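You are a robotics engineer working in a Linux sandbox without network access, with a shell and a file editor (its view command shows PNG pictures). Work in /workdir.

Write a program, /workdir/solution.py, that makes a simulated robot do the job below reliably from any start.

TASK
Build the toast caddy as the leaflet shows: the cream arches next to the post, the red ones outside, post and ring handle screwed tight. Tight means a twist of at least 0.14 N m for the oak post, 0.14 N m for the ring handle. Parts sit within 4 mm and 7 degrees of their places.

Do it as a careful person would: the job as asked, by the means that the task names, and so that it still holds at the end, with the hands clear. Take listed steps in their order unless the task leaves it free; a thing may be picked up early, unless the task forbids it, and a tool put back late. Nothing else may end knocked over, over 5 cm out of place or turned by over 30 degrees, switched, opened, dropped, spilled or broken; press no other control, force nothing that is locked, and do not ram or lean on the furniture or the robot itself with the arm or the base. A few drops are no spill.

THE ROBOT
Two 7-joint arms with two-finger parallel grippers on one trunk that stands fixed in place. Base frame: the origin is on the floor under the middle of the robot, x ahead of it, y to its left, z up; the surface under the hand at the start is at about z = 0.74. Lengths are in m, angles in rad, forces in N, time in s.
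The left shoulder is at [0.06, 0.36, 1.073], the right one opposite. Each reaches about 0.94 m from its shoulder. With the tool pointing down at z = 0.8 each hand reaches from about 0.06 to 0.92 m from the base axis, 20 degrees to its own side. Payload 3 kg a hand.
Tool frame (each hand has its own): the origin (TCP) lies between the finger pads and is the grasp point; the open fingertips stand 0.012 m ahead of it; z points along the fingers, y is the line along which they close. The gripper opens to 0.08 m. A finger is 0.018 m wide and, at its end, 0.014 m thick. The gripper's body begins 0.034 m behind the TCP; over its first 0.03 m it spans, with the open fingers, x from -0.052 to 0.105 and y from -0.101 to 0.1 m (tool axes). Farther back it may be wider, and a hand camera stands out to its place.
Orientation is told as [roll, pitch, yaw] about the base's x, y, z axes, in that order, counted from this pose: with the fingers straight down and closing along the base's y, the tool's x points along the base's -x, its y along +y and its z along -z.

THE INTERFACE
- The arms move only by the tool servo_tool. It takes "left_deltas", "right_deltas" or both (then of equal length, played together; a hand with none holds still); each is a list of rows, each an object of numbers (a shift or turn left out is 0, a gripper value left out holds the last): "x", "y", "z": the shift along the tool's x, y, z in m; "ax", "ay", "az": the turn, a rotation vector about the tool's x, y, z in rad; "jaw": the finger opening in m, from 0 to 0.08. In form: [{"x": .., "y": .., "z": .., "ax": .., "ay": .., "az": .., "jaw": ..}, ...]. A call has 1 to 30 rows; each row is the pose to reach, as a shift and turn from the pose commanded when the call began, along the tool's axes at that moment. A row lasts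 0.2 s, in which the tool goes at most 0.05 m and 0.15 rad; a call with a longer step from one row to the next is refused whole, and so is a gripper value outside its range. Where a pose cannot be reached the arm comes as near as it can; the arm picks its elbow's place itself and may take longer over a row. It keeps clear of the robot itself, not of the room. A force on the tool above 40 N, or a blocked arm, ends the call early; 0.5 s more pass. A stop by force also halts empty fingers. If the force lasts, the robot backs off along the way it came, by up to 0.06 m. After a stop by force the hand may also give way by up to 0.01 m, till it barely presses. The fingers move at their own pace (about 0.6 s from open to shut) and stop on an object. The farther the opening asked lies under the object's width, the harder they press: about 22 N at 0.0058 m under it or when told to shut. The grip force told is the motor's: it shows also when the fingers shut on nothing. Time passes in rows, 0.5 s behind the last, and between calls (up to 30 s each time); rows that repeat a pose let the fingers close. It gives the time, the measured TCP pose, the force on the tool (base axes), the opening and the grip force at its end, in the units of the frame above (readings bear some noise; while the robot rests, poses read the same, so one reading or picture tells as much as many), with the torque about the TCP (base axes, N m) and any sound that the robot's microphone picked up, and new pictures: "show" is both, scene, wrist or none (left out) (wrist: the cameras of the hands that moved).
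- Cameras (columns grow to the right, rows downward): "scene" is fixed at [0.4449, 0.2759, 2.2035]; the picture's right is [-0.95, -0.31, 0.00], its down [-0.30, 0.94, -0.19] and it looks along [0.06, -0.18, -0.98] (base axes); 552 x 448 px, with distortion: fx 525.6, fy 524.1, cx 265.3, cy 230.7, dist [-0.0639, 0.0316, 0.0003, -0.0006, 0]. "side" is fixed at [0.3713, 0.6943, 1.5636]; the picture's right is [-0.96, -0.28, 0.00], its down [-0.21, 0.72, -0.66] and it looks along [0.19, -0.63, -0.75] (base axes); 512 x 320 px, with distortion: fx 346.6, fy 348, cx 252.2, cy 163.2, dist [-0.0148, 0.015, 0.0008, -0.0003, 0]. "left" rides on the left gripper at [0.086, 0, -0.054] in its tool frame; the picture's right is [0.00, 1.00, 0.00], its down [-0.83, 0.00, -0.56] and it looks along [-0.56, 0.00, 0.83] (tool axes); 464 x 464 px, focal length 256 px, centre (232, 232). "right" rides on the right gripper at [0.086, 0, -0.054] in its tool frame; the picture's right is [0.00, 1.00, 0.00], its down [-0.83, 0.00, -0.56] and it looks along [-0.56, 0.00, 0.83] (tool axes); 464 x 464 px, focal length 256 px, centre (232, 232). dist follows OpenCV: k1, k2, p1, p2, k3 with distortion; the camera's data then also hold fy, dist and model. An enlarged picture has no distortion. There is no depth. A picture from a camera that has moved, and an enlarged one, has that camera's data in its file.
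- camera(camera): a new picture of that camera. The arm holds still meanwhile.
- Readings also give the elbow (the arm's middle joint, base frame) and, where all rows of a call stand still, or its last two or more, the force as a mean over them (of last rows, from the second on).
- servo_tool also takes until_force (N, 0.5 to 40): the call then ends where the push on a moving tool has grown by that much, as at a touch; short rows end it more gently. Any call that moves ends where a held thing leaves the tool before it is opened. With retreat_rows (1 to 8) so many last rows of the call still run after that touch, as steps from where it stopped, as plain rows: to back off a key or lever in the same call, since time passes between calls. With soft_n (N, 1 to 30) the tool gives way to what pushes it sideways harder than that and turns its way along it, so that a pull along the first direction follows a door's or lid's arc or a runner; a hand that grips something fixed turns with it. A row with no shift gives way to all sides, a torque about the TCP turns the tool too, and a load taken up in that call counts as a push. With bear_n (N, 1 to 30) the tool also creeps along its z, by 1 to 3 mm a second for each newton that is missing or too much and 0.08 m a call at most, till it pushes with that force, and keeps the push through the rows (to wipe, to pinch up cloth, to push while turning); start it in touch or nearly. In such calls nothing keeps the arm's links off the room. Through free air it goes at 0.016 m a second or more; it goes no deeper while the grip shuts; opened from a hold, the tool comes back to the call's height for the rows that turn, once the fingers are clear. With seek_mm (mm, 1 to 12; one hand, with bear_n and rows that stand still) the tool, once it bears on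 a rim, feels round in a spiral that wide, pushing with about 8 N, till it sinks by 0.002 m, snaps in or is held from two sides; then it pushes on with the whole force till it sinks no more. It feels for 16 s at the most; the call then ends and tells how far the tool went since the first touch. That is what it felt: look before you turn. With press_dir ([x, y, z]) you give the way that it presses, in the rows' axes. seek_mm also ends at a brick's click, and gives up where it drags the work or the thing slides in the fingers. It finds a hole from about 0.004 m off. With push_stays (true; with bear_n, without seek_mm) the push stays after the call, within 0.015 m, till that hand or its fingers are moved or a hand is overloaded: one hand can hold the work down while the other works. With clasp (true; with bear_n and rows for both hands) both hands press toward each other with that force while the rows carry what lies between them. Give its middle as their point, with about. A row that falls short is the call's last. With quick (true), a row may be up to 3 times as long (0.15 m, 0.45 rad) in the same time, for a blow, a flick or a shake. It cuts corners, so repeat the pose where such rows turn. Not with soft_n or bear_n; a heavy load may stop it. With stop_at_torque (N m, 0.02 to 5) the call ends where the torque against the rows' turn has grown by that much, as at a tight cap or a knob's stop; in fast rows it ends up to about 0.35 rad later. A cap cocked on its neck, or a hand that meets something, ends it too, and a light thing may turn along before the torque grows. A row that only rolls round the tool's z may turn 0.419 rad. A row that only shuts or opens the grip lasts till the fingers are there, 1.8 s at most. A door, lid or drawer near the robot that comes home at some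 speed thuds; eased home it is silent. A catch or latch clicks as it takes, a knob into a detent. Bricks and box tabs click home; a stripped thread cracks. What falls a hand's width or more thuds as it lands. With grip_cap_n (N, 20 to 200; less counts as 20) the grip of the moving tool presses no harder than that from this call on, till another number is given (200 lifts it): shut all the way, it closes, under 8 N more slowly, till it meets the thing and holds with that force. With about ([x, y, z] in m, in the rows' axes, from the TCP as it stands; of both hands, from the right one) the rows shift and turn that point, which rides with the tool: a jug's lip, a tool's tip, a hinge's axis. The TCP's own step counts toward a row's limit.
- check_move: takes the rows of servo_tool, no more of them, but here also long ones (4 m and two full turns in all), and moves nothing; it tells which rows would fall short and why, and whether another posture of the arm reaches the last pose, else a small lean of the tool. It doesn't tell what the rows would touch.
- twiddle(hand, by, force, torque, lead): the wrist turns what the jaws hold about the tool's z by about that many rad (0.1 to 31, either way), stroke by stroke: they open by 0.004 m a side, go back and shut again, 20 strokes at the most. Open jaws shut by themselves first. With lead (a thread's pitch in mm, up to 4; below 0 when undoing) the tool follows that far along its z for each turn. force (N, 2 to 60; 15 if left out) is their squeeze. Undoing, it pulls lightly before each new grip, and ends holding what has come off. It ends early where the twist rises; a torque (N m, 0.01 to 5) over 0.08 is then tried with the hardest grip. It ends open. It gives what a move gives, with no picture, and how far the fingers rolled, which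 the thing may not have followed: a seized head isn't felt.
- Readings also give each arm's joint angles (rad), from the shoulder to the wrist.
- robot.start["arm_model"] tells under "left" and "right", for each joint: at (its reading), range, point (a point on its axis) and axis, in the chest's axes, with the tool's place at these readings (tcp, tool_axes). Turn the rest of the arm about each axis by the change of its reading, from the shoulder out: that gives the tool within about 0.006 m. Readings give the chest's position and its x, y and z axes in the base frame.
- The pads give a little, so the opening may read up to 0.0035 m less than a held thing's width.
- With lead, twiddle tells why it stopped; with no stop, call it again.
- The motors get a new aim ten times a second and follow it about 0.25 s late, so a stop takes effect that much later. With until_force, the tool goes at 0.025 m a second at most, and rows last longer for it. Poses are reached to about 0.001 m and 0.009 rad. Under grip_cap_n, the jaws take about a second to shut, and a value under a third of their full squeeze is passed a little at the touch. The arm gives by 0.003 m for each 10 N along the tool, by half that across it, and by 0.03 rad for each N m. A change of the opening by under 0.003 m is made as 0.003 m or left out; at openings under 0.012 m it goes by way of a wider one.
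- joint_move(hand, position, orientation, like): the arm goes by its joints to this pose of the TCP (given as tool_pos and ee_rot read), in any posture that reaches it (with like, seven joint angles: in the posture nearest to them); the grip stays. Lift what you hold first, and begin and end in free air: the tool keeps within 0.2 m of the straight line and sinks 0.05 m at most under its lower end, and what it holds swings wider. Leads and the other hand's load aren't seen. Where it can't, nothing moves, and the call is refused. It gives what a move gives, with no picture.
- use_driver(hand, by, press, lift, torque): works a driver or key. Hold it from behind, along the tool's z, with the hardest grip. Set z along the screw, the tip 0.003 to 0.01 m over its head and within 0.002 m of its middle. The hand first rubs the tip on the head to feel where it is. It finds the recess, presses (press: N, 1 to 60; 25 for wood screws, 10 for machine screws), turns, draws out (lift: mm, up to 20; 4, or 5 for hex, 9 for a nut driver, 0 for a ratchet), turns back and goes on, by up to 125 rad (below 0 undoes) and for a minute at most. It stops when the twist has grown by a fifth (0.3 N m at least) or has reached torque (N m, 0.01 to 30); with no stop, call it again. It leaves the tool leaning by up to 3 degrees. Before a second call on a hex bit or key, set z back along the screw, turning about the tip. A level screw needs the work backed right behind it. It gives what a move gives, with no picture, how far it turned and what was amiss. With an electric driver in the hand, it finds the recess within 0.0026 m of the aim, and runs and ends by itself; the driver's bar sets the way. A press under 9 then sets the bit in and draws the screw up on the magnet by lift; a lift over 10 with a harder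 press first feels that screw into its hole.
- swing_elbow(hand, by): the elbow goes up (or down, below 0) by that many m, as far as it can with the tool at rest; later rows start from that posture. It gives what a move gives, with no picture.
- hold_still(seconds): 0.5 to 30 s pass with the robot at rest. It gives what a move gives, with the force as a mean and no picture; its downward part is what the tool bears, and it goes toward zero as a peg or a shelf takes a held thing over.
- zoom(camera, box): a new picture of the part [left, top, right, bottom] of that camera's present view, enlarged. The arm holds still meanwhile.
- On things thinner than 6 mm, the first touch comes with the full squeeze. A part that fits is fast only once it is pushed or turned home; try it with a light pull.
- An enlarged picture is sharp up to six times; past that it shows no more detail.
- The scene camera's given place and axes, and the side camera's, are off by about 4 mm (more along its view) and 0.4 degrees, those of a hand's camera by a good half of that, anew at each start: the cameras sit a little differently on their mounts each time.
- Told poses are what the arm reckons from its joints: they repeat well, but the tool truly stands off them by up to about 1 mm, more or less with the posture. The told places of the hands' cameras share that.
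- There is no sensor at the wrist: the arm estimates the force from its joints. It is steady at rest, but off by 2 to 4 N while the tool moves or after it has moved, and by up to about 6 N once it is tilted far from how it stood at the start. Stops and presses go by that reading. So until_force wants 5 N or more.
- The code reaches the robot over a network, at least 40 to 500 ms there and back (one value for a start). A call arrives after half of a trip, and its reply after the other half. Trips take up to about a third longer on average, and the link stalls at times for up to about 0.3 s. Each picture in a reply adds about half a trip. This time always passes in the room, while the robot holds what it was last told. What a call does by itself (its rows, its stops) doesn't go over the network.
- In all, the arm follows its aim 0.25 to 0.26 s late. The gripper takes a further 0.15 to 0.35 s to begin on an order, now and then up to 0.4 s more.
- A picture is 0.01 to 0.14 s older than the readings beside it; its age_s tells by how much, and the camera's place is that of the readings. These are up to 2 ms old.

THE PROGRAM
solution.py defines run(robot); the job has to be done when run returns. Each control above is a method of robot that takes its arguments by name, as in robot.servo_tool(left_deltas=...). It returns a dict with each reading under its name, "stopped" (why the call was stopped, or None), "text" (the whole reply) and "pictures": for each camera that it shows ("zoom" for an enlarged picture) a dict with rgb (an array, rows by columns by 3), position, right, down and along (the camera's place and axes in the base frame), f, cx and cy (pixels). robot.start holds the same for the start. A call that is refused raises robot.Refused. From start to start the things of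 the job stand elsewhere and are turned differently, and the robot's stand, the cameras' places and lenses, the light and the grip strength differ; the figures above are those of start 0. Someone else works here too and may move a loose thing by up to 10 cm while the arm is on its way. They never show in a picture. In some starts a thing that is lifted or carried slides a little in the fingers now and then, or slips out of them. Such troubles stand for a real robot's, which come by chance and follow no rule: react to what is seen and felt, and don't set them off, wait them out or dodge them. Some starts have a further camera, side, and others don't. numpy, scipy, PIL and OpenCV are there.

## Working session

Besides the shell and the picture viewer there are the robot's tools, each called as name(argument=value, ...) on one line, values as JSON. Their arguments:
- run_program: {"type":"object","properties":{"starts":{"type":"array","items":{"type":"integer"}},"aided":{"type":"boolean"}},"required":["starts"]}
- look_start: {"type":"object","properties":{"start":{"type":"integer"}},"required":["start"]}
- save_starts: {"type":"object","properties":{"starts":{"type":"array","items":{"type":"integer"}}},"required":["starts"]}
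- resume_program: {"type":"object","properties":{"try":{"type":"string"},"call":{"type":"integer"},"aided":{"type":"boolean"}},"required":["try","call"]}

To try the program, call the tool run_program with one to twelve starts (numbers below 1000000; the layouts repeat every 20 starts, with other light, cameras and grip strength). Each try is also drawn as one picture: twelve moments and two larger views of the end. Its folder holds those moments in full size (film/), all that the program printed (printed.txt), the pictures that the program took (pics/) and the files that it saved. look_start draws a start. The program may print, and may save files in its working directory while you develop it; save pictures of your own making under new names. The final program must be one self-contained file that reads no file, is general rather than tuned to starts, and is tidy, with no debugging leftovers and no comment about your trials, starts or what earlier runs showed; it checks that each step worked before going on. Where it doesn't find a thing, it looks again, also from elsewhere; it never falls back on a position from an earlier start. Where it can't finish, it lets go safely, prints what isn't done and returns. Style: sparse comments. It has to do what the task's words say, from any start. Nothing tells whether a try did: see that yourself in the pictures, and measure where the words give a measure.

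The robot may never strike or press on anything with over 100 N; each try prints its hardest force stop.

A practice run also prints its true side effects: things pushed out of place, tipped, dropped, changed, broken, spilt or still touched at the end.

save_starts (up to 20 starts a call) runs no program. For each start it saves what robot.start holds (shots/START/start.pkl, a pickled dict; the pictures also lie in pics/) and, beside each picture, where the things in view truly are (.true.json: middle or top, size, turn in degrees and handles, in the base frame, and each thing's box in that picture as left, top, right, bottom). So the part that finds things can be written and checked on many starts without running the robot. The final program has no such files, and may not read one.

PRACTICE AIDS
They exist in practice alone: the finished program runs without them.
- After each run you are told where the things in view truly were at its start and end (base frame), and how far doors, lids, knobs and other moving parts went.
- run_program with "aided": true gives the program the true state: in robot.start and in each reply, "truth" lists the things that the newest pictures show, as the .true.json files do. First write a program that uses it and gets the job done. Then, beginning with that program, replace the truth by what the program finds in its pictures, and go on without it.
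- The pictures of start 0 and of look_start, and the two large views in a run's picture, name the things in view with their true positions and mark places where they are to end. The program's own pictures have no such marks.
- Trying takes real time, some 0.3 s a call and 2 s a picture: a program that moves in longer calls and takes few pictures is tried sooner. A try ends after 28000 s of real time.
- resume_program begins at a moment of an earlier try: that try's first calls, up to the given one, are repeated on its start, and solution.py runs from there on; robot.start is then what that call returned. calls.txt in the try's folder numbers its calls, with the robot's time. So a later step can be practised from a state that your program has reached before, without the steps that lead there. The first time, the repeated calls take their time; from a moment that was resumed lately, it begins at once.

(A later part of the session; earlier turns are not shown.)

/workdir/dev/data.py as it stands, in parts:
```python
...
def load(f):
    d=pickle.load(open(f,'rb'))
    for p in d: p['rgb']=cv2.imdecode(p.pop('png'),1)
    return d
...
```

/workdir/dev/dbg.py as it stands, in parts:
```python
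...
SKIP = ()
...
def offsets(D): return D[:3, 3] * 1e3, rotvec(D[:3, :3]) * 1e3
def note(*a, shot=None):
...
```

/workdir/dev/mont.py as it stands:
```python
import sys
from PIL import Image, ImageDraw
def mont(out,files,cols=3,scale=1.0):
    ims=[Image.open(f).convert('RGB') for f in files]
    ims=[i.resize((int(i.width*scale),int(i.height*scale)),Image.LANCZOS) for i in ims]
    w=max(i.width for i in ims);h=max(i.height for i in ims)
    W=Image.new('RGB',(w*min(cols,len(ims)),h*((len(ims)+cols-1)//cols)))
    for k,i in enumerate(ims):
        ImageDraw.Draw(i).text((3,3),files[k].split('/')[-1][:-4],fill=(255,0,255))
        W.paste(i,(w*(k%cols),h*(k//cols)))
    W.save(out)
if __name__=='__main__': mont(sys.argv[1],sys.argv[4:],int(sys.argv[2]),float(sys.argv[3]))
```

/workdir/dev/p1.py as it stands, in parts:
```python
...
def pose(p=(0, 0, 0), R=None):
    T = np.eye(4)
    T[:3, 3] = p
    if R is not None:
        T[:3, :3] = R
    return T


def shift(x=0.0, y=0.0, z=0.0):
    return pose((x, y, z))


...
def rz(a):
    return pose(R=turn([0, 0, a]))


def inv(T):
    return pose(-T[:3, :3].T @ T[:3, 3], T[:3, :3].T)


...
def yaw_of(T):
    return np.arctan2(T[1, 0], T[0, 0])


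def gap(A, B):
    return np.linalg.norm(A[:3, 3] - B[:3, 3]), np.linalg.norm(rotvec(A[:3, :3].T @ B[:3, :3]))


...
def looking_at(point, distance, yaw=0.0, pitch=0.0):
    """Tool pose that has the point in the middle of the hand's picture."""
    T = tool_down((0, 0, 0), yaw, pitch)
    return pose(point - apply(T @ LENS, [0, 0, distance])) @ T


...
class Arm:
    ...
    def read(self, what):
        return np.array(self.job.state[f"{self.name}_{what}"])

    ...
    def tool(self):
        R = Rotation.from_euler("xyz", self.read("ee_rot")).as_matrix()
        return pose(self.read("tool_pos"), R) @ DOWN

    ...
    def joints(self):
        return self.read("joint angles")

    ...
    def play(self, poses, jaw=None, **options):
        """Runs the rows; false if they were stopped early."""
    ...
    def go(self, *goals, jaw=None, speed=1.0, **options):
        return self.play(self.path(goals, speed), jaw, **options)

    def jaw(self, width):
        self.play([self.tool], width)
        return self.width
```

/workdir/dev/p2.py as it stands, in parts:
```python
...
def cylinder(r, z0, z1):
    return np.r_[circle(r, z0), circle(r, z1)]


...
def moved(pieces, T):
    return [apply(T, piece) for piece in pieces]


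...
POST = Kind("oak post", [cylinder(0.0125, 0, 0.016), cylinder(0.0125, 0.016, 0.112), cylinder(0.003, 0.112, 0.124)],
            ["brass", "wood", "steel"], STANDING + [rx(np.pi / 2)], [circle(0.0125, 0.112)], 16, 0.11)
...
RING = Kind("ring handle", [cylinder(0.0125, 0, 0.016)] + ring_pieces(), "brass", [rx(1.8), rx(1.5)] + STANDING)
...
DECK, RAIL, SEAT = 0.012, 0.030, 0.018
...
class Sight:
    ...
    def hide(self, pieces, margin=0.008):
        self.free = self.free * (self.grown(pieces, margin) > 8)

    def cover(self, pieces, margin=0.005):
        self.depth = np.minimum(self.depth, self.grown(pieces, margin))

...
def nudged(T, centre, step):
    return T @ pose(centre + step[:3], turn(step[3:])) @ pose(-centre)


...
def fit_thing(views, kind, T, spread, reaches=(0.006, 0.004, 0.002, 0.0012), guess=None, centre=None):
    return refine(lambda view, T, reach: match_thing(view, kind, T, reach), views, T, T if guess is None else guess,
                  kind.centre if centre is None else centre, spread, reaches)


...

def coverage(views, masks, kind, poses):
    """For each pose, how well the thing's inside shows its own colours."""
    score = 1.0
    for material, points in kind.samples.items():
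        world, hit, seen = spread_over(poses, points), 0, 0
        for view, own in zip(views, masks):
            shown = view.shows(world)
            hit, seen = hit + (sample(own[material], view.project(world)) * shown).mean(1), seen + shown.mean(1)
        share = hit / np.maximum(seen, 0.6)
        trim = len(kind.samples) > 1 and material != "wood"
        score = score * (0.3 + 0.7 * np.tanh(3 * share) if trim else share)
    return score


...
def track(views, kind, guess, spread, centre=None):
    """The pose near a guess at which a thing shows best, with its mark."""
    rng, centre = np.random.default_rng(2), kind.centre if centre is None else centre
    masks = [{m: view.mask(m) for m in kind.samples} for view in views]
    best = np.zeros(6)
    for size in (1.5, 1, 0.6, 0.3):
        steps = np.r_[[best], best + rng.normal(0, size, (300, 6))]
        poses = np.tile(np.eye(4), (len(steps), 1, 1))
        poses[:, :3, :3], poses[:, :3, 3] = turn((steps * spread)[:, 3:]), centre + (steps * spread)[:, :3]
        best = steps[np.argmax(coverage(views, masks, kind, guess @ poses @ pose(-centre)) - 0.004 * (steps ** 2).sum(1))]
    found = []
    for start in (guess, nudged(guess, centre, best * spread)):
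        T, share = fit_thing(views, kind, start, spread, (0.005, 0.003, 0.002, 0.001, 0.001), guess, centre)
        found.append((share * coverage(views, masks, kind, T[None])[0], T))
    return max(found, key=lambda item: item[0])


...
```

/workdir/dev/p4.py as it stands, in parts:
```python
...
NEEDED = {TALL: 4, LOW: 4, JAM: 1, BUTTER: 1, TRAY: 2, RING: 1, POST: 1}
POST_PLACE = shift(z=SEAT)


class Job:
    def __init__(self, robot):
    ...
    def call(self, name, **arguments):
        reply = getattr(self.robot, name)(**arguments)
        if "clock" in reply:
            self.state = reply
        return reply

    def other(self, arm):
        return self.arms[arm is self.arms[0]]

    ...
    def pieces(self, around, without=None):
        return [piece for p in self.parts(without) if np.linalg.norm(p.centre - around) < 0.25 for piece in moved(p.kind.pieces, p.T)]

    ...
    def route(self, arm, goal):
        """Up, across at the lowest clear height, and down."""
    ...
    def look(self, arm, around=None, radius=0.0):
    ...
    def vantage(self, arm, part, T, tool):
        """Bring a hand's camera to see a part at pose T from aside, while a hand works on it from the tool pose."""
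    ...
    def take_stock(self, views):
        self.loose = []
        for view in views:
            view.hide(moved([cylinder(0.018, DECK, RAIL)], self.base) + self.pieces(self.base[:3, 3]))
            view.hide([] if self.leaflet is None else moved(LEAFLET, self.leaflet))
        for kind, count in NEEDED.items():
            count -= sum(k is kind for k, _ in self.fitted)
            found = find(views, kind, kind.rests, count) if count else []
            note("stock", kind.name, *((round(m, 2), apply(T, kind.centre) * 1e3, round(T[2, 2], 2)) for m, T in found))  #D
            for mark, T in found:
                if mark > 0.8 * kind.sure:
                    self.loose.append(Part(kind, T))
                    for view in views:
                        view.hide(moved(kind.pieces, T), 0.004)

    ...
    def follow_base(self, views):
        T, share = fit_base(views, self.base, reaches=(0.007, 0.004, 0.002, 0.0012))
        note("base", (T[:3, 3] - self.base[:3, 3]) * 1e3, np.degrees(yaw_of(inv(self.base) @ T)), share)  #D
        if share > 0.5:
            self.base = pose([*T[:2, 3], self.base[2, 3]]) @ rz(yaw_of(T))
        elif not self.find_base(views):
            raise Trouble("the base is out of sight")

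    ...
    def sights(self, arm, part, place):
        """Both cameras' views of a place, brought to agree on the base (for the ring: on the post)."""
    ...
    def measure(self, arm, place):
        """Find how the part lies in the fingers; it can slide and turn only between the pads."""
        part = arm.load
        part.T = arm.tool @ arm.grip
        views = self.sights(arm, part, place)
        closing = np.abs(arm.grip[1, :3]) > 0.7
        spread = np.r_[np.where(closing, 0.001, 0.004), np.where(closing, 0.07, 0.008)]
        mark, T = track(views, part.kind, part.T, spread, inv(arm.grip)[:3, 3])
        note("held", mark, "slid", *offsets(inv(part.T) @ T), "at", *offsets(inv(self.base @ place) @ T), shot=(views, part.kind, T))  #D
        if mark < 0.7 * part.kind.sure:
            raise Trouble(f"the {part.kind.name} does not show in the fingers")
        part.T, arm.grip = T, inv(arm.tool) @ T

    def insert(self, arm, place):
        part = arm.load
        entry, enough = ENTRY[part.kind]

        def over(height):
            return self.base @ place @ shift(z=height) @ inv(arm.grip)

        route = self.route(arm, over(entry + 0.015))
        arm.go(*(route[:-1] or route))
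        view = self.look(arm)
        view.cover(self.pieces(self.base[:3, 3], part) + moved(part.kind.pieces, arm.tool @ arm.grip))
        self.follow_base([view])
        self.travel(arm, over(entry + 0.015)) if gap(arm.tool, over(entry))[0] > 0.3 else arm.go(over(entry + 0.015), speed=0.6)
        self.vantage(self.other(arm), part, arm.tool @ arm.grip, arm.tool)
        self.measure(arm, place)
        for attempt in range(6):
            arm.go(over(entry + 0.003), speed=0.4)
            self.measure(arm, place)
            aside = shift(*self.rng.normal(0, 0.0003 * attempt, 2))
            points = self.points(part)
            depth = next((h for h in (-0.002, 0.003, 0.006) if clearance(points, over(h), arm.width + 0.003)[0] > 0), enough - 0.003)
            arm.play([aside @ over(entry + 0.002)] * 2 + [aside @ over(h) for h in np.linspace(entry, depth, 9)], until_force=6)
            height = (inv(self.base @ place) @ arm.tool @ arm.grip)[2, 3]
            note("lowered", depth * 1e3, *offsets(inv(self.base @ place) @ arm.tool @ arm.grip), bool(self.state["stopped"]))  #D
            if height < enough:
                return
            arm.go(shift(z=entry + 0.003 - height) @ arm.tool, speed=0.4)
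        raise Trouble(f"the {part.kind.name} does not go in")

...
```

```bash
        points = self.points(part)
        arm.jaw(width + next((more for more in (0.016, 0.008) if clearance(points, arm.tool, width + more)[0] > 0.002), 0.0035))
        arm.go(arm.tool @ shift(z=-0.02), speed=0.25)
        arm.go(arm.tool @ shift(z=-0.025), jaw=0.08 if part.kind is RING else None)

    def check(self, arm, part, place):
        part.T = self.base @ place
        views = self.sights(arm, part, place)
        mark, part.T = track(views, part.kind, self.base @ place, np.r_[0.002, 0.002, 0.004, 0.04, 0.04, 0.02])
        goal = self.base @ place
        off = np.linalg.norm(part.centre - apply(goal, part.kind.centre))
        note("check", mark, *offsets(inv(goal) @ part.T), shot=(views, part.kind, part.T))  #D
        if mark < 0.7 * part.kind.sure or off > 0.003 or gap(goal, part.T)[1] > 0.09:
            raise Trouble(f"the {part.kind.name} does not sit in its place")

    def fit(self, kind, place):
        arm = next((a for a in self.arms if a.load), None) or self.pick(kind, place)
        part = arm.load
        fits = self.fittings(arm, part, arm.grip, arm.width, place) if arm.grasp.cost is not None else []
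        if not fits:
            arm = self.hand_over(arm, place)
            fits = self.fittings(arm, part, arm.grip, arm.width, place)
        self.park(self.other(arm))
        for _, spun in fits[:6]:
            if arm.reaches(*self.route(arm, self.base @ spun @ inv(arm.grip))):
                break
        else:
            raise Trouble(f"the place for the {kind.name} is out of reach")
        self.insert(arm, spun)
        if kind in (POST, RING):
            spun = self.screw(arm, spun)
        self.let_go(arm)
        self.check(arm, part, spun)
        self.loose.remove(part)
        self.fitted.append((kind, spun))

    def steps(self):
        """The leaflet's steps; of two ends of the base, the one that is harder to reach comes first."""
        ends = {s: apply(self.base, [s * POT_X, 0, 0]) for s in (1, -1)}
        far = max(ends, key=lambda s: min(np.linalg.norm(ends[s] - arm.points[0]) for arm in self.arms))
        left = max(ends, key=lambda s: ends[s][1])
        steps = [(POST, POST_PLACE)] + [(TRAY, shift(s * TRAY_X, 0, DECK)) for s in (far, -far)]
        for kind, slots in ((TALL, SLOTS[:2]), (LOW, SLOTS[2:])):
            steps += [(kind, shift(s * x, 0, DECK) @ rz(np.pi / 2)) for s in (far, -far) for x in slots]
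        steps += [(BUTTER, shift(left * POT_X, 0, DECK)), (JAM, shift(-left * POT_X, 0, DECK))]
        return steps + [(RING, shift(z=SEAT + 0.112))]

    def build(self):
        self.prepare()
        for kind, place in self.steps():
            if skip(self, kind):  #D
                continue  #D
            for attempt in range(6):
                try:
                    self.fit(kind, place)
                    break
                except Trouble as trouble:
                    print(f"{trouble}; looking again")
                    if not any(arm.load for arm in self.arms):
                        self.survey()
            else:
                raise Trouble(f"the {kind.name} could not be fitted")

    def screw(self, arm, place):
        return screw_test(self, arm, place)


def run(robot):
    job = Job(robot)
    try:
        job.build()
        print("The toast caddy is built.")
    except Trouble as trouble:
        print(f"Not done: {trouble}")
    finally:  #D
        dump()  #D
    for arm in job.arms:
        job.park(arm)
EOF
cat > dbg.py <<'EOF'

import pickle, time
np.set_printoptions(suppress=True, linewidth=200, precision=1)
SHOTS, LOG, JOB = [], [], []
SKIP = ()
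_init = Job.__init__
def _new(self, robot): _init(self, robot); JOB.append(self)
Job.__init__ = _new
_vinit = View.__init__
def _vnew(self, picture, arm): _vinit(self, picture, arm); self.raw = picture["rgb"]; self.n = len(SHOTS); SHOTS.append(dict({k: v for k, v in picture.items() if k != "rgb"}, png=cv2.imencode(".png", picture["rgb"])[1], hand=arm.name, tool=arm.tool, width=arm.width, mount=arm.mount, cast=arm.cast, tag="", truth=None))
View.__init__ = _vnew
def fmt(x):
    if isinstance(x, (float, np.floating)): return f"{x:.3g}" if abs(x) < 1 else f"{x:.1f}"
    if isinstance(x, np.ndarray): return "[" + " ".join(f"{v:.2f}" if np.abs(x).max() <= 1 else f"{v:.1f}" for v in x.ravel()) + "]"
    if isinstance(x, tuple): return "(" + " ".join(map(fmt, x)) + ")"
    return str(x)[:140]
def offsets(D): return D[:3, 3] * 1e3, rotvec(D[:3, :3]) * 1e3
def note(*a, shot=None):
    tag = ""
    if shot:
        for v in shot[0]:
            im = v.raw.copy(); kind, T = shot[1:]
            P = BASE_POINTS[v.shows(apply(T, BASE_POINTS))] if kind is None else outline(v, kind, T)[0]
            for q in v.project(apply(T, P)) if len(P) else (): cv2.circle(im, tuple(int(c) for c in np.clip((q - .5) * 16, -1e5, 1e5)), 14, (255, 0, 255), -1, cv2.LINE_AA, 4)
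            cv2.imwrite(f"o{len(LOG):03d}_{v.n}.jpg", im[..., ::-1]); tag += f" #{v.n}"
    LOG.append(f"{len(LOG)} t{JOB[0].state['clock']:.0f} " + " ".join(map(fmt, a)) + tag)
    open("log.txt", "w").write("\n".join(LOG) + "\n")
_print = print
def print(*a):
    note("PRINT", *a); _print(*a)
def dump(): pickle.dump(SHOTS, open("data.pkl", "wb"))
def skip(job, kind): return kind.name in SKIP
_call = Job.call
def _c(self, name, **k):
    r = _call(self, name, **k)
    odd = [l for l in r["text"].split("\n") if not l.startswith(("left_", "right_", "chest", "clock", "truth", "left joints", "right joints")) and "as much as was asked" not in l]
    if odd and name not in ("zoom", "camera"): note("REPLY", name, *odd)
    return r
Job.call = _c
EOF
cat > e6.py <<'EOF'
def screw_test(job, arm, place):
    job.park(job.other(arm)); ring = arm.load.kind is RING; turned = 0; out = []
    lo, hi = arm.limits[6]
    while turned < 21:
        room = min(arm.joints[6] - lo - .3, 21.01 - turned)
        T0 = arm.tool; y0 = arm.joints[6]
        if turned < 16.49:
            room = min(room, 16.5 - turned)
            arm.play([T0 @ rz(a) for a in np.linspace(0, room, int(room / .3) + 2)[1:]], bear_n=10); turned += room
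            note("stroke", turned, arm.tool[2, 3] * 1e3, arm.read("force"), arm.read("ft_torque")[2], arm.width)
        else:
            while room > .1:
                arm.play([arm.tool @ rz(.1)] * 2, bear_n=10, push_stays=True); turned += .1; room -= .1
                out.append(f"{turned:.1f}:{arm.read('ft_torque')[2]:.2f}/{arm.read('force')[2]:.0f}")
                if len(out) % 10 == 0: note(*out[-10:], arm.width)
            if turned > 20.85: break
        if arm.joints[6] < lo + .45:
            load, arm.load = arm.load, None
            arm.jaw(arm.grasp.opening); T0 = arm.tool; back = np.pi if ring else 4.8
            arm.play([T0 @ rz(-a) for a in np.linspace(0, back, 13)[1:]]); arm.jaw(0); arm.load = load
    job.follow_base([job.look(arm)])
    T = inv(job.base) @ arm.tool @ arm.grip; note("end", *offsets(T))
    job.vantage(job.other(arm), arm.load, arm.tool @ arm.grip, arm.tool)
    return pose(place[:3, 3]) @ rz(yaw_of(T))
EOF
cat > build.sh <<'EOF'
#!/bin/bash
cd /workdir/dev
if [ "$1" = final ]; then cat p1.py p2.py p3.py p4.py | grep -v '#D$' > ../solution.py
else cat p1.py p2.py p3.py p4.py dbg.py "$@" > ../solution.py; fi
python -c "
import time; t=time.time(); exec(open('/workdir/solution.py').read()); print('ok', round(time.time()-t,1))"
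EOF
chmod +x build.sh; echo 'SKIP=("crumb tray","cream arch","red arch","butter pot","jam pot")' > sk.py; ./build.sh e6.py sk.py
```

```text
Traceback (most recent call last):
  File "<string>", line 2, in <module>
    import time; t=time.time(); exec(open('/workdir/solution.py').read()); print('ok', round(time.time()-t,1))
                                                                           ~~~~~^^^^^^^^^^^^^^^^^^^^^^^^^^^^^^
  File "<string>", line 1360, in print
  File "<string>", line 1356, in note
IndexError: list index out of range
```

run_program(starts=[0,21], aided=true)

```text
start 0: the program ran to its end; ended at 263 s after 140 calls; force stops 0; side effects: none; picture: runs/011_start0/film.png
truly, at the start (base frame, m): toast caddy base middle [0.606, -0.022, 0.755], turned 12.0 degrees; tall arch middle [0.537, 0.334, 0.795], turned -90.0 degrees; tall arch middle [0.537, 0.264, 0.795], turned -90.0 degrees; low arch middle [0.537, 0.369, 0.785], turned -90.0 degrees; low arch middle [0.537, 0.299, 0.785], turned -90.0 degrees; tall arch middle [0.517, -0.287, 0.795], turned -88.0 degrees; tall arch middle [0.518, -0.322, 0.795], turned -88.0 degrees; low arch middle [0.516, -0.252, 0.785], turned -88.0 degrees; low arch middle [0.52, -0.357, 0.785], turned -88.0 degrees; crumb tray middle [0.683, 0.172, 0.747], turned -29.0 degrees; butter pot middle [0.716, 0.437, 0.768], turned -101.0 degrees; crumb tray middle [0.635, -0.213, 0.755], turned 123.0 degrees; jam pot middle [0.71, -0.362, 0.768], turned -88.0 degrees; oak post middle [0.647, 0.412, 0.81], turned -90.0 degrees; ring handle middle [0.664, -0.439, 0.752], turned 178.0 degrees; teal drying board middle [0.594, -0.322, 0.753], turned -88.0 degrees
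truly, at the end (base frame, m): toast caddy base middle [0.606, -0.022, 0.755], turned 12.0 degrees; tall arch middle [0.537, 0.334, 0.795], turned -90.0 degrees; tall arch middle [0.537, 0.264, 0.795], turned -90.0 degrees; low arch middle [0.537, 0.369, 0.785], turned -90.0 degrees; low arch middle [0.537, 0.299, 0.785], turned -90.0 degrees; tall arch middle [0.517, -0.287, 0.795], turned -88.0 degrees; tall arch middle [0.518, -0.322, 0.795], turned -88.0 degrees; low arch middle [0.516, -0.252, 0.785], turned -88.0 degrees; low arch middle [0.52, -0.357, 0.785], turned -88.0 degrees; crumb tray middle [0.685, 0.175, 0.747], turned -32.0 degrees; butter pot middle [0.716, 0.437, 0.768], turned -101.0 degrees; crumb tray middle [0.635, -0.213, 0.755], turned 123.0 degrees; jam pot middle [0.71, -0.362, 0.768], turned -88.0 degrees; oak post middle [0.67, 0.129, 0.753], turned 73.0 degrees; ring handle middle [0.664, -0.439, 0.752], turned 178.0 degrees; teal drying board middle [0.594, -0.322, 0.753], turned -88.0 degrees
the oak post does not show in the fingers; looking again
the oak post does not show in the fingers; looking again
the oak post slipped out of the fingers; looking again
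no oak post in sight that can be picked up; looking again
no oak post in sight that can be picked up; looking again
no oak post in sight that can be picked up; looking again
Not done: the oak post could not be fitted

start 21: the program ran to its end; ended at 489 s after 263 calls; force stops 0; side effects: none; picture: runs/011_start21/film.png
truly, at the start (base frame, m): toast caddy base middle [0.552, -0.03, 0.755], turned 107.0 degrees; tall arch middle [0.47, 0.302, 0.795], turned -92.0 degrees; tall arch middle [0.467, 0.232, 0.795], turned -92.0 degrees; low arch middle [0.472, 0.337, 0.785], turned -92.0 degrees; low arch middle [0.469, 0.267, 0.785], turned -92.0 degrees; tall arch middle [0.47, -0.337, 0.795], turned -90.0 degrees; tall arch middle [0.47, -0.372, 0.795], turned -90.0 degrees; low arch middle [0.47, -0.302, 0.785], turned -90.0 degrees; low arch middle [0.47, -0.407, 0.785], turned -90.0 degrees; crumb tray middle [0.664, 0.301, 0.755], turned -20.0 degrees; butter pot middle [0.402, 0.387, 0.768], turned -171.0 degrees; crumb tray middle [0.634, -0.332, 0.755], turned -111.0 degrees; jam pot middle [0.66, -0.42, 0.768], turned -90.0 degrees; oak post middle [0.583, 0.375, 0.81], turned -92.0 degrees; ring handle middle [0.638, -0.491, 0.754], turned -33.0 degrees; teal drying board middle [0.545, -0.375, 0.753], turned -90.0 degrees
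truly, at the end (base frame, m): toast caddy base middle [0.552, -0.028, 0.755], turned 106.0 degrees; tall arch middle [0.47, 0.302, 0.795], turned -92.0 degrees; tall arch middle [0.467, 0.232, 0.795], turned -92.0 degrees; low arch middle [0.472, 0.337, 0.785], turned -92.0 degrees; low arch middle [0.469, 0.267, 0.785], turned -92.0 degrees; tall arch middle [0.47, -0.337, 0.795], turned -90.0 degrees; tall arch middle [0.47, -0.372, 0.795], turned -90.0 degrees; low arch middle [0.47, -0.302, 0.785], turned -90.0 degrees; low arch middle [0.47, -0.407, 0.785], turned -90.0 degrees; crumb tray middle [0.664, 0.301, 0.755], turned -20.0 degrees; butter pot middle [0.402, 0.387, 0.768], turned -171.0 degrees; crumb tray middle [0.634, -0.332, 0.755], turned -111.0 degrees; jam pot middle [0.66, -0.42, 0.768], turned -90.0 degrees; oak post middle [0.552, -0.028, 0.82], turned 52.0 degrees; ring handle middle [0.552, -0.028, 0.906], turned 122.0 degrees; teal drying board middle [0.545, -0.375, 0.753], turned -90.0 degrees
the ring handle slipped out of the fingers; looking again
no ring handle in sight that can be picked up; looking again
no ring handle in sight that can be picked up; looking again
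no ring handle in sight that can be picked up; looking again
no ring handle in sight that can be picked up; looking again
no ring handle in sight that can be picked up; looking again
Not done: the ring handle could not be fitted
```

```bash
cd /workdir && sed -i "s/print('ok', round(time.time()-t,1))/__import__('sys').stdout.write('ok\\\\n')/" dev/build.sh
cut -c1-200 runs/011_start21/log.txt | grep -v stock | head -75; echo; cut -c1-200 runs/011_start0/log.txt | head -48
```

```text
0 t20 find base 0.799
1 t36 calibrated 4 [0.1 -0.5 0.1 0.2 1.7 1.2] [0.01 0.00]
2 t55 calibrated 4 [1.3 -3.2 -3.0 -0.7 -0.6 1.4] [-0.01 -0.01]
10 t60 chose left oak post [582.7 374.3 808.0] 4.6 True [0.02 -0.00 -1.00] [-0.17 0.99 -0.01]
11 t79 see 0.519 [-4.0 -3.4 -3.0] 1.0 #14
12 t83 see 0.302 [3.2 3.0 3.2] 1.3 #14 #15
13 t87 grip 0.0239 0.479 None
14 t93 base [0.57 0.84 -0.22] 0.142 0.885
15 t99    anchor [-0.13 -0.52 -0.43] 0.885 #17
16 t99    anchor [-0.50 0.32 0.62] 0.741 #18
17 t99 held 0.292 slid [0.1 -2.7 -0.1] [-19.2 2.6 0.2] at [-1.5 -2.1 27.5] [-20.2 7.2 4.7] #17 #18
18 t101    anchor [0.01 0.28 0.27] 0.87 #19
19 t101    anchor [-0.34 0.12 0.17] 0.716 #20
20 t101 held 0.218 slid [0.03 0.30 0.31] [0.5 -3.4 0.2] at [0.4 -0.5 15.1] [-3.7 -8.4 -4.4] #19 #20
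21 t104 lowered -2.0 [0.1 0.2 4.0] [-4.0 0.1 4.8] True
22 t112 stroke 4.8 859.7 [-2.3 3.0 9.7] 0.02 0.0238
23 t114 stroke 5.2 859.5 [-3.7 2.6 10.7] 0.1 0.0238
24 t124 stroke 9.6 853.8 [-2.9 1.5 9.1] 0.01 0.0241
25 t126 stroke 10.0 853.7 [-5.9 5.2 8.8] 0.15 0.0241
26 t136 stroke 14.4 848.7 [-3.6 3.2 10.3] 0.12 0.0238
27 t137 stroke 14.8 848.6 [-4.0 4.7 11.4] -0.02 0.0238
28 t146 stroke 16.5 849.5 [-2.8 1.1 11.2] 0.09 0.0239
29 t157 16.6:0.07/9 16.7:0.07/10 16.8:0.05/9 16.9:0.06/11 17.0:0.06/11 17.1:-0.04/7 17.2:-0.09/10 17.3:-0.06/10 17.4:0.03/12 17.5:0.01/9 0.0239
30 t169 17.6:0.00/9 17.7:-0.05/10 17.8:0.01/9 17.9:0.06/12 18.0:0.04/9 18.1:0.00/11 18.2:0.02/9 18.3:0.05/6 18.4:-0.02/8 18.5:0.07/7 0.0238
31 t180 18.6:0.09/11 18.7:0.05/8 18.8:-0.11/12 18.9:-0.04/8 19.0:-0.08/7 19.1:-0.02/13 19.2:-0.01/9 19.3:0.01/10 19.4:0.14/11 19.5:0.06/15 0.0238
32 t197 19.6:-0.04/12 19.7:-0.03/10 19.8:0.00/9 19.9:0.05/9 20.0:0.02/10 20.1:-0.04/11 20.2:-0.14/9 20.3:-0.10/12 20.4:0.04/9 20.5:-0.07/9 0.0239
33 t203 base [0.30 -0.85 -0.43] -0.0908 0.799
34 t203 end [-0.2 3.4 10.4] [9.8 21.4 -1794.3]
35 t212    anchor [-0.03 0.06 -0.49] 0.937 #22
36 t212    anchor [-0.3 0.3 1.2] 0.88 #23
37 t212 check 0.606 [0.3 -0.1 1.9] [1.3 -2.8 0.1] #22 #23
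38 t216 chose right ring handle [636.7 -492.4 752.0] -1.1 False [0.18 0.36 -0.91] [0.48 0.78 0.40]
39 t220 see 0.83 [-0.6 3.3 -2.0] 6.9 #24
40 t229 see 0.667 [1.6 -1.8 2.1] 3.6 #24 #25
41 t233 grip 0.0243 1.3 None
42 t243 see 0.735 [0.2 -3.9 -7.0] 2.9 #26
43 t247 see 0.551 [-2.9 2.3 5.0] 2.2 #26 #27
44 t252 grip 0.049 1.1 None
45 t264 base [-0.10 0.16 0.43] 0.0122 0.886
46 t270    anchor [1.8 0.1 0.5] 0.714 #29
47 t270    anchor [-0.5 2.3 -0.7] 0.974 #30
48 t270 held 0.916 slid [0.86 0.14 -0.71] [-46.9 9.1 -3.1] at [-0.1 -0.9 25.0] [-48.0 10.3 1.9] #29 #30
49 t272    anchor [-0.04 -0.04 0.24] 0.689 #31
50 t272    anchor [-0.7 1.7 -0.1] 1.0 #32
51 t272 held 0.89 slid [-0.21 0.28 -0.21] [12.8 6.4 1.0] at [0.4 -1.2 15.7] [15.8 4.9 -5.3] #31 #32
52 t276 lowered -2.0 [-0.4 -0.2 3.3] [-4.2 6.9 3.7] True
53 t283 stroke 4.3 910.8 [-5.8 0.8 7.6] 0.08 0.049
54 t284 stroke 4.6 910.5 [-5.3 1.4 10.9] 0.05 0.049
55 t293 stroke 7.6 903.9 [-6.7 6.3 11.8] 0.06 0.0475
56 t294 stroke 7.8 904.1 [-3.4 3.5 8.1] 0.03 0.0475
57 t304 stroke 10.7 903.8 [-4.9 4.2 11.2] 0.04 0.0472
58 t305 stroke 10.9 904.2 [-2.9 1.8 12.2] 0.11 0.0472
59 t315 PRINT the ring handle slipped out of the fingers; looking again
60 t343 base [-3.8 2.9 -0.5] -1.3 0.798
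68 t343 PRINT no ring handle in sight that can be picked up; looking again
69 t371 base [0.38 -0.46 -0.54] -0.00917 0.739
77 t371 PRINT no ring handle in sight that can be picked up; looking again
78 t399 base [-0.1 0.5 -1.0] 0.0304 0.828
86 t399 PRINT no ring handle in sight that can be picked up; looking again
87 t431 base [-0.19 -0.07 -0.21] -0.0137 0.842
95 t431 PRINT no ring handle in sight that can be picked up; looking again
96 t463 base [0.13 0.20 -0.29] -0.032 0.806
104 t463 PRINT no ring handle in sight that can be picked up; looking again
105 t489 base [0.05 -0.36 -0.45] 0.0873 0.793
113 t489 PRINT Not done: the ring handle could not be fitted

0 t19 find base 0.764
1 t34 calibrated 4 [0.1 -0.9 -0.0 -4.3 -1.1 -0.4] [0.00 -0.01]
2 t51 calibrated 4 [-0.7 0.5 0.9 2.7 3.1 0.7] [0.02 -0.01]
3 t56 stock cream arch (0.77 [518.6 -321.4 796.7] 1.0) (0.73 [537.8 332.7 795.2] 1.0) (0.72 [537.9 262.8 794.8] 1.0) (0.71 [517.3 -286.4 796.7] 1.0)
4 t56 stock red arch (0.77 [537.9 367.8 783.8] 1.0) (0.7 [520.0 -355.9 784.9] 1.0) (0.62 [515.7 -252.1 785.4] 1.0) (0.6 [537.4 298.0 784.1] 1.0)
5 t56 stock jam pot (0.86 [712.2 -363.1 767.8] 1.0)
6 t56 stock butter pot (0.61 [717.3 437.7 766.6] 1.0)
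7 t56 stock crumb tray (0.86 [684.4 172.3 744.6] 1.0) (0.84 [636.2 -214.0 752.8] 0.99)
8 t56 stock ring handle (0.75 [664.4 -440.0 752.5] 0.02)
9 t56 stock oak post (0.36 [650.1 412.6 808.6] 1.0)
10 t56 chose left oak post [650.1 412.6 808.6] 4.8 True [0.03 0.01 -1.00] [-0.61 -0.79 -0.03]
11 t72 see 0.342 [2.2 -5.7 -5.2] 1.7 #14
12 t75 see 0.282 [-3.9 4.1 6.0] 2.1 #14 #15
13 t79 grip 0.0243 0.615 None
14 t90 base [-0.45 0.31 0.03] 0.24 0.832
15 t96    anchor [-0.04 -0.07 -0.17] 0.78 #17
16 t96    anchor [0.89 -0.35 0.39] 0.924 #18
17 t96 held 0.259 slid [-5.8 -14.9 1.2] [-21.8 22.5 -0.6] at [-5.5 -14.4 28.5] [-19.1 24.5 -1.0] #17 #18
18 t97    anchor [0.26 0.23 0.01] 0.806 #19
19 t97    anchor [0.68 -0.66 0.41] 0.911 #20
20 t97 held 0.0744 slid [1.7 -0.5 0.2] [-21.8 -12.0 0.6] at [1.3 -0.6 15.5] [-29.3 -10.7 1.0] #19 #20
21 t97 PRINT the oak post does not show in the fingers; looking again
22 t108 base [-0.15 -0.30 0.27] 0.025 0.92
23 t112    anchor [0.29 0.05 -0.00] 0.91 #22
24 t112    anchor [0.34 -0.34 0.20] 0.942 #23
25 t112 held 0.0806 slid [1.6 1.1 2.0] [12.7 -7.6 0.8] at [1.6 0.5 28.8] [7.7 -6.9 9.3] #22 #23
26 t114    anchor [-0.21 -0.13 0.09] 0.879 #24
27 t114    anchor [0.49 -0.27 0.21] 0.922 #25
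28 t114 held 0.0738 slid [-1.0 -7.4 2.0] [-63.9 6.8 -0.3] at [-1.0 -6.6 17.0] [-55.4 7.4 -0.9] #24 #25
29 t114 PRINT the oak post does not show in the fingers; looking again
30 t124 base [0.07 0.27 0.11] -0.0193 0.818
31 t129    anchor [0.16 0.13 -0.16] 0.797 #27
32 t129    anchor [0.28 -0.48 0.36] 0.93 #28
33 t129 held 0.191 slid [1.5 5.2 -2.2] [43.8 -14.3 -0.3] at [0.5 5.8 24.8] [44.1 -11.1 -4.6] #27 #28
34 t130    anchor [-0.15 -0.06 -0.07] 0.775 #29
35 t130    anchor [0.37 -0.37 0.46] 0.906 #30
36 t130 held 0.254 slid [-3.0 -9.1 3.5] [-65.0 25.0 -0.8] at [-3.5 -10.1 18.9] [-70.4 24.9 -3.7] #29 #30
37 t133 lowered -2.0 [0.6 0.4 3.8] [5.0 -2.1 1.3] True
38 t139 stroke 0.749 859.0 [3.4 -1.0 7.4] 0.07 0.0237
39 t149 PRINT the oak post slipped out of the fingers; looking again
40 t170 base [0.22 -0.37 0.25] -0.153 0.794
41 t170 stock cream arch (0.77 [537.7 333.2 795.9] 1.0) (0.76 [519.1 -322.3 796.0] 1.0) (0.73 [518.1 -286.9 796.1] 1.0) (0.71 [538.4 263.4 795.5] 1.0)
42 t170 stock red arch (0.75 [537.1 369.0 784.5] 1.0) (0.68 [516.5 -252.4 784.7] 1.0) (0.66 [520.2 -356.4 784.5] 1.0) (0.64 [537.0 297.7 784.9] 1.0)
43 t170 stock jam pot (0.86 [710.9 -363.8 768.9] 1.0)
44 t170 stock butter pot (0.95 [718.0 438.4 768.3] 1.0)
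45 t170 stock crumb tray (0.91 [636.0 -213.7 752.7] 0.98) (0.91 [684.4 174.6 747.3] 1.0)
46 t170 stock ring handle (0.71 [663.5 -440.4 754.5] -0.01)
47 t170 stock oak post (0.65 [671.8 128.3 751.3] -0.02)
```

```bash
cd /workdir/runs && python ../dev/mont.py ../dev/m.png 4 0.8 011_start0/o017_17.jpg 011_start0/o017_18.jpg 011_start0/o036_29.jpg 011_start0/o036_30.jpg 011_start21/o037_23.jpg 011_start21/o043_27.jpg 011_start21/o051_31.jpg 011_start21/o051_32.jpg
```

```text
(no output)
```

View /workdir/dev/m.png

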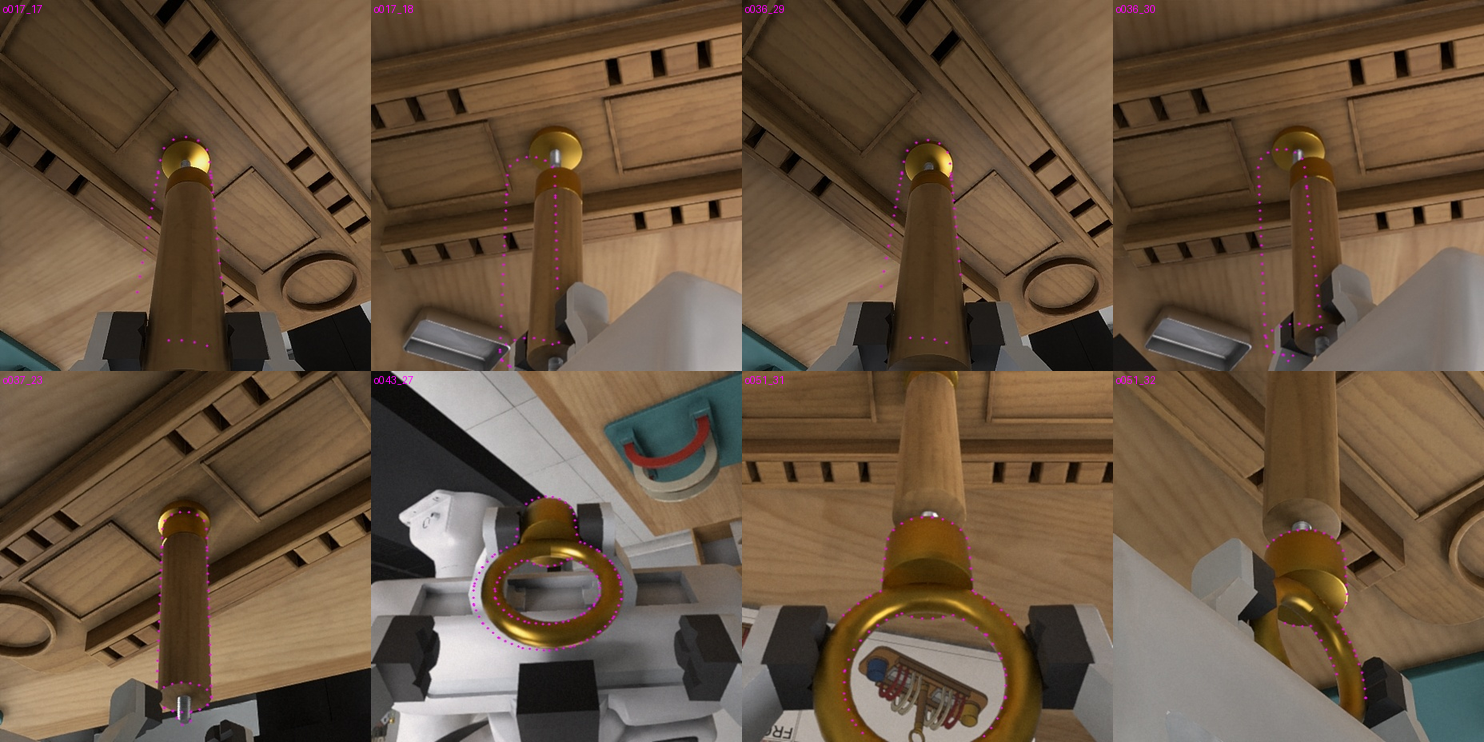

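```bash
cd /workdir/dev && python - <<'EOF'
s=open('p4.py').read()
def rep(a,b):
    global s
    assert a in s,a
    s=s.replace(a,b)
i=s.index("        route = self.route(arm, over(entry + 0.015))"); k=s.index("            aside = shift(")
s=s[:i]+'''        route = self.route(arm, over(entry + HOVER))
        arm.go(*(route[:-1] or route))
        view = self.look(arm)
        view.cover(self.pieces(self.base[:3, 3], part) + moved(part.kind.pieces, arm.tool @ arm.grip))
        self.follow_base([view])
        arm.go(over(entry + HOVER), speed=0.6)
        self.vantage(self.other(arm), part, arm.tool @ arm.grip, arm.tool)
        for attempt in range(6):
            self.measure(arm, place)
            arm.go(over(entry + 0.012), over(entry + 0.003), speed=0.3)
'''+s[k:]
rep("arm.go(shift(z=entry + 0.003 - height) @ arm.tool, speed=0.4)","arm.go(shift(z=entry + HOVER - height) @ arm.tool, speed=0.3)")
rep("POST_PLACE = shift(z=SEAT)\n","POST_PLACE = shift(z=SEAT)\nDISC = [cylinder(0.016, DECK, SEAT), cylinder(0.004, SEAT, RAIL)]\nHOVER = 0.026\n")
rep("view.hide(moved([cylinder(0.018, DECK, RAIL)], self.base) +","view.hide(moved(DISC, self.base) +")
rep('''        views = self.sights(arm, part, place)
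        closing =''','''        views = self.sights(arm, part, place)
        for view in views if part.kind is POST else ():
            view.hide(moved(DISC, self.base), 0.003)
        closing =''')
rep('''        spread = np.r_[np.where(closing, 0.001, 0.004), np.where(closing, 0.07, 0.008)]
''','''        spread = np.r_[np.where(closing, 0.001, 0.004), np.where(closing, 0.02 if part.kind is POST else 0.07, 0.008)]
''')
open('p4.py','w').write(s)
s=open('p2.py').read()
rep('''        share = hit / np.maximum(seen, 0.6)
        trim = len(kind.samples) > 1 and material != "wood"
        score = score * (0.3 + 0.7 * np.tanh(3 * share) if trim else share)''','''        share = hit / np.maximum(seen, 0.6)
        trim = len(kind.samples) > 1 and material != "wood"
        score = score * (1 - 0.7 * (1 - np.tanh(3 * share)) * np.minimum(seen + strict, 1) if trim else share)''')
rep("def coverage(views, masks, kind, poses):","def coverage(views, masks, kind, poses, strict=True):")
rep("guess @ poses @ pose(-centre)) - 0.004","guess @ poses @ pose(-centre), False) - 0.004")
rep('''    for start in (guess, nudged(guess, centre, best * spread)):
        T, share = fit_thing(views, kind, start, spread, (0.005, 0.003, 0.002, 0.001, 0.001), guess, centre)
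        found.append((share * coverage(views, masks, kind, T[None])[0], T))
    return max(found, key=lambda item: item[0])''','''    for start, trust in ((guess, 1.15), (nudged(guess, centre, best * spread), 1)):
        T, share = fit_thing(views, kind, start, spread, (0.005, 0.003, 0.002, 0.001, 0.001), guess, centre)
        mark = share * coverage(views, masks, kind, T[None], False)[0]
        found.append((trust * mark * share, mark, T))
    return max(found, key=lambda item: item[0])[1:]''')
open('p2.py','w').write(s)
EOF
cat > e6.py <<'EOF'
def screw_test(job, arm, place):
    ring = arm.load.kind is RING; turned = 0; out = []; obs = job.other(arm); load = arm.load
    lo, hi = arm.limits[6]; seat = (job.base @ place)[:3, 3]
    az = np.pi / 2 * arm.side
    obs.go(*job.route(obs, looking_at(seat + [0, 0, .0], .36, az, -.55)))
    def snap(): v = job.look(obs, seat, .02); cv2.imwrite(f"g{int(ring)}_{int(turned*10):03d}.jpg", v.raw[..., ::-1])
    snap()
    part = arm.tool @ arm.grip; c = part[:3, 3] * [1, 1, 0]; z0 = part[2, 3]
    def about(T, a, dz=0): return pose(c + [0, 0, dz]) @ rz(-a) @ pose(-c) @ T
    variant = round(job.base[0, 3] * 100) % 2; note("variant", variant)
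    def regrip(back):
        nonlocal c
        part = arm.tool @ arm.grip; arm.load = None; arm.jaw(arm.grasp.opening)
        G = pose(c + [0, 0, z0 - min(turned / 6283, .003)]) @ rz(yaw_of(part)) @ inv(nominal)
        arm.play([about(G, -a) for a in np.linspace(0, back, 25)]); w = arm.jaw(0); arm.grip = nominal; arm.load = load; c = arm.tool[:3, 3] * [1, 1, 0]
    nominal = inv(min((s @ arm.grasp.pose for s in load.kind.spins), key=lambda G: gap(G, inv(arm.grip))[1]))
    if variant and not ring:
        arm.load = None; job.call("twiddle", hand=arm.name, by=16.5, force=30, lead=1.0); turned = 16.5; c = arm.tool[:3, 3] * [1, 1, 0]; regrip(hi - .4 - arm.joints[6]); snap()
    while turned < 21.5:
        room = min(arm.joints[6] - lo - .3, 21.51 - turned); T0 = arm.tool
        if turned < 16.49:
            room = min(room, 16.5 - turned)
            arm.play([about(T0, a, -a / 6283) for a in np.linspace(0, room, int(room / .135) + 2)[1:]]); turned += room
            note("stroke", turned, arm.tool[2, 3] * 1e3, arm.read("force"), arm.read("ft_torque")[2], arm.width); snap()
        else:
            while room > .1:
                arm.play([about(arm.tool, .1, -.0001 if arm.read("force")[2] < 4 else 0)] * 2); turned += .1; room -= .1
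                out.append(f"{turned:.1f}:{arm.read('ft_torque')[2]:.2f}/{arm.read('force')[2]:.0f}")
                if len(out) % 10 == 0: note(*out[-10:], arm.width); snap()
            if turned > 21.35: break
        if arm.joints[6] < lo + .75: regrip(np.pi if ring else 4.4)
    job.follow_base([job.look(arm)])
    T = inv(job.base) @ arm.tool @ arm.grip; note("end", *offsets(T))
    job.vantage(job.other(arm), arm.load, arm.tool @ arm.grip, arm.tool)
    return pose(place[:3, 3]) @ rz(yaw_of(T))
EOF
./build.sh e6.py sk.py
```

```text
ok
```

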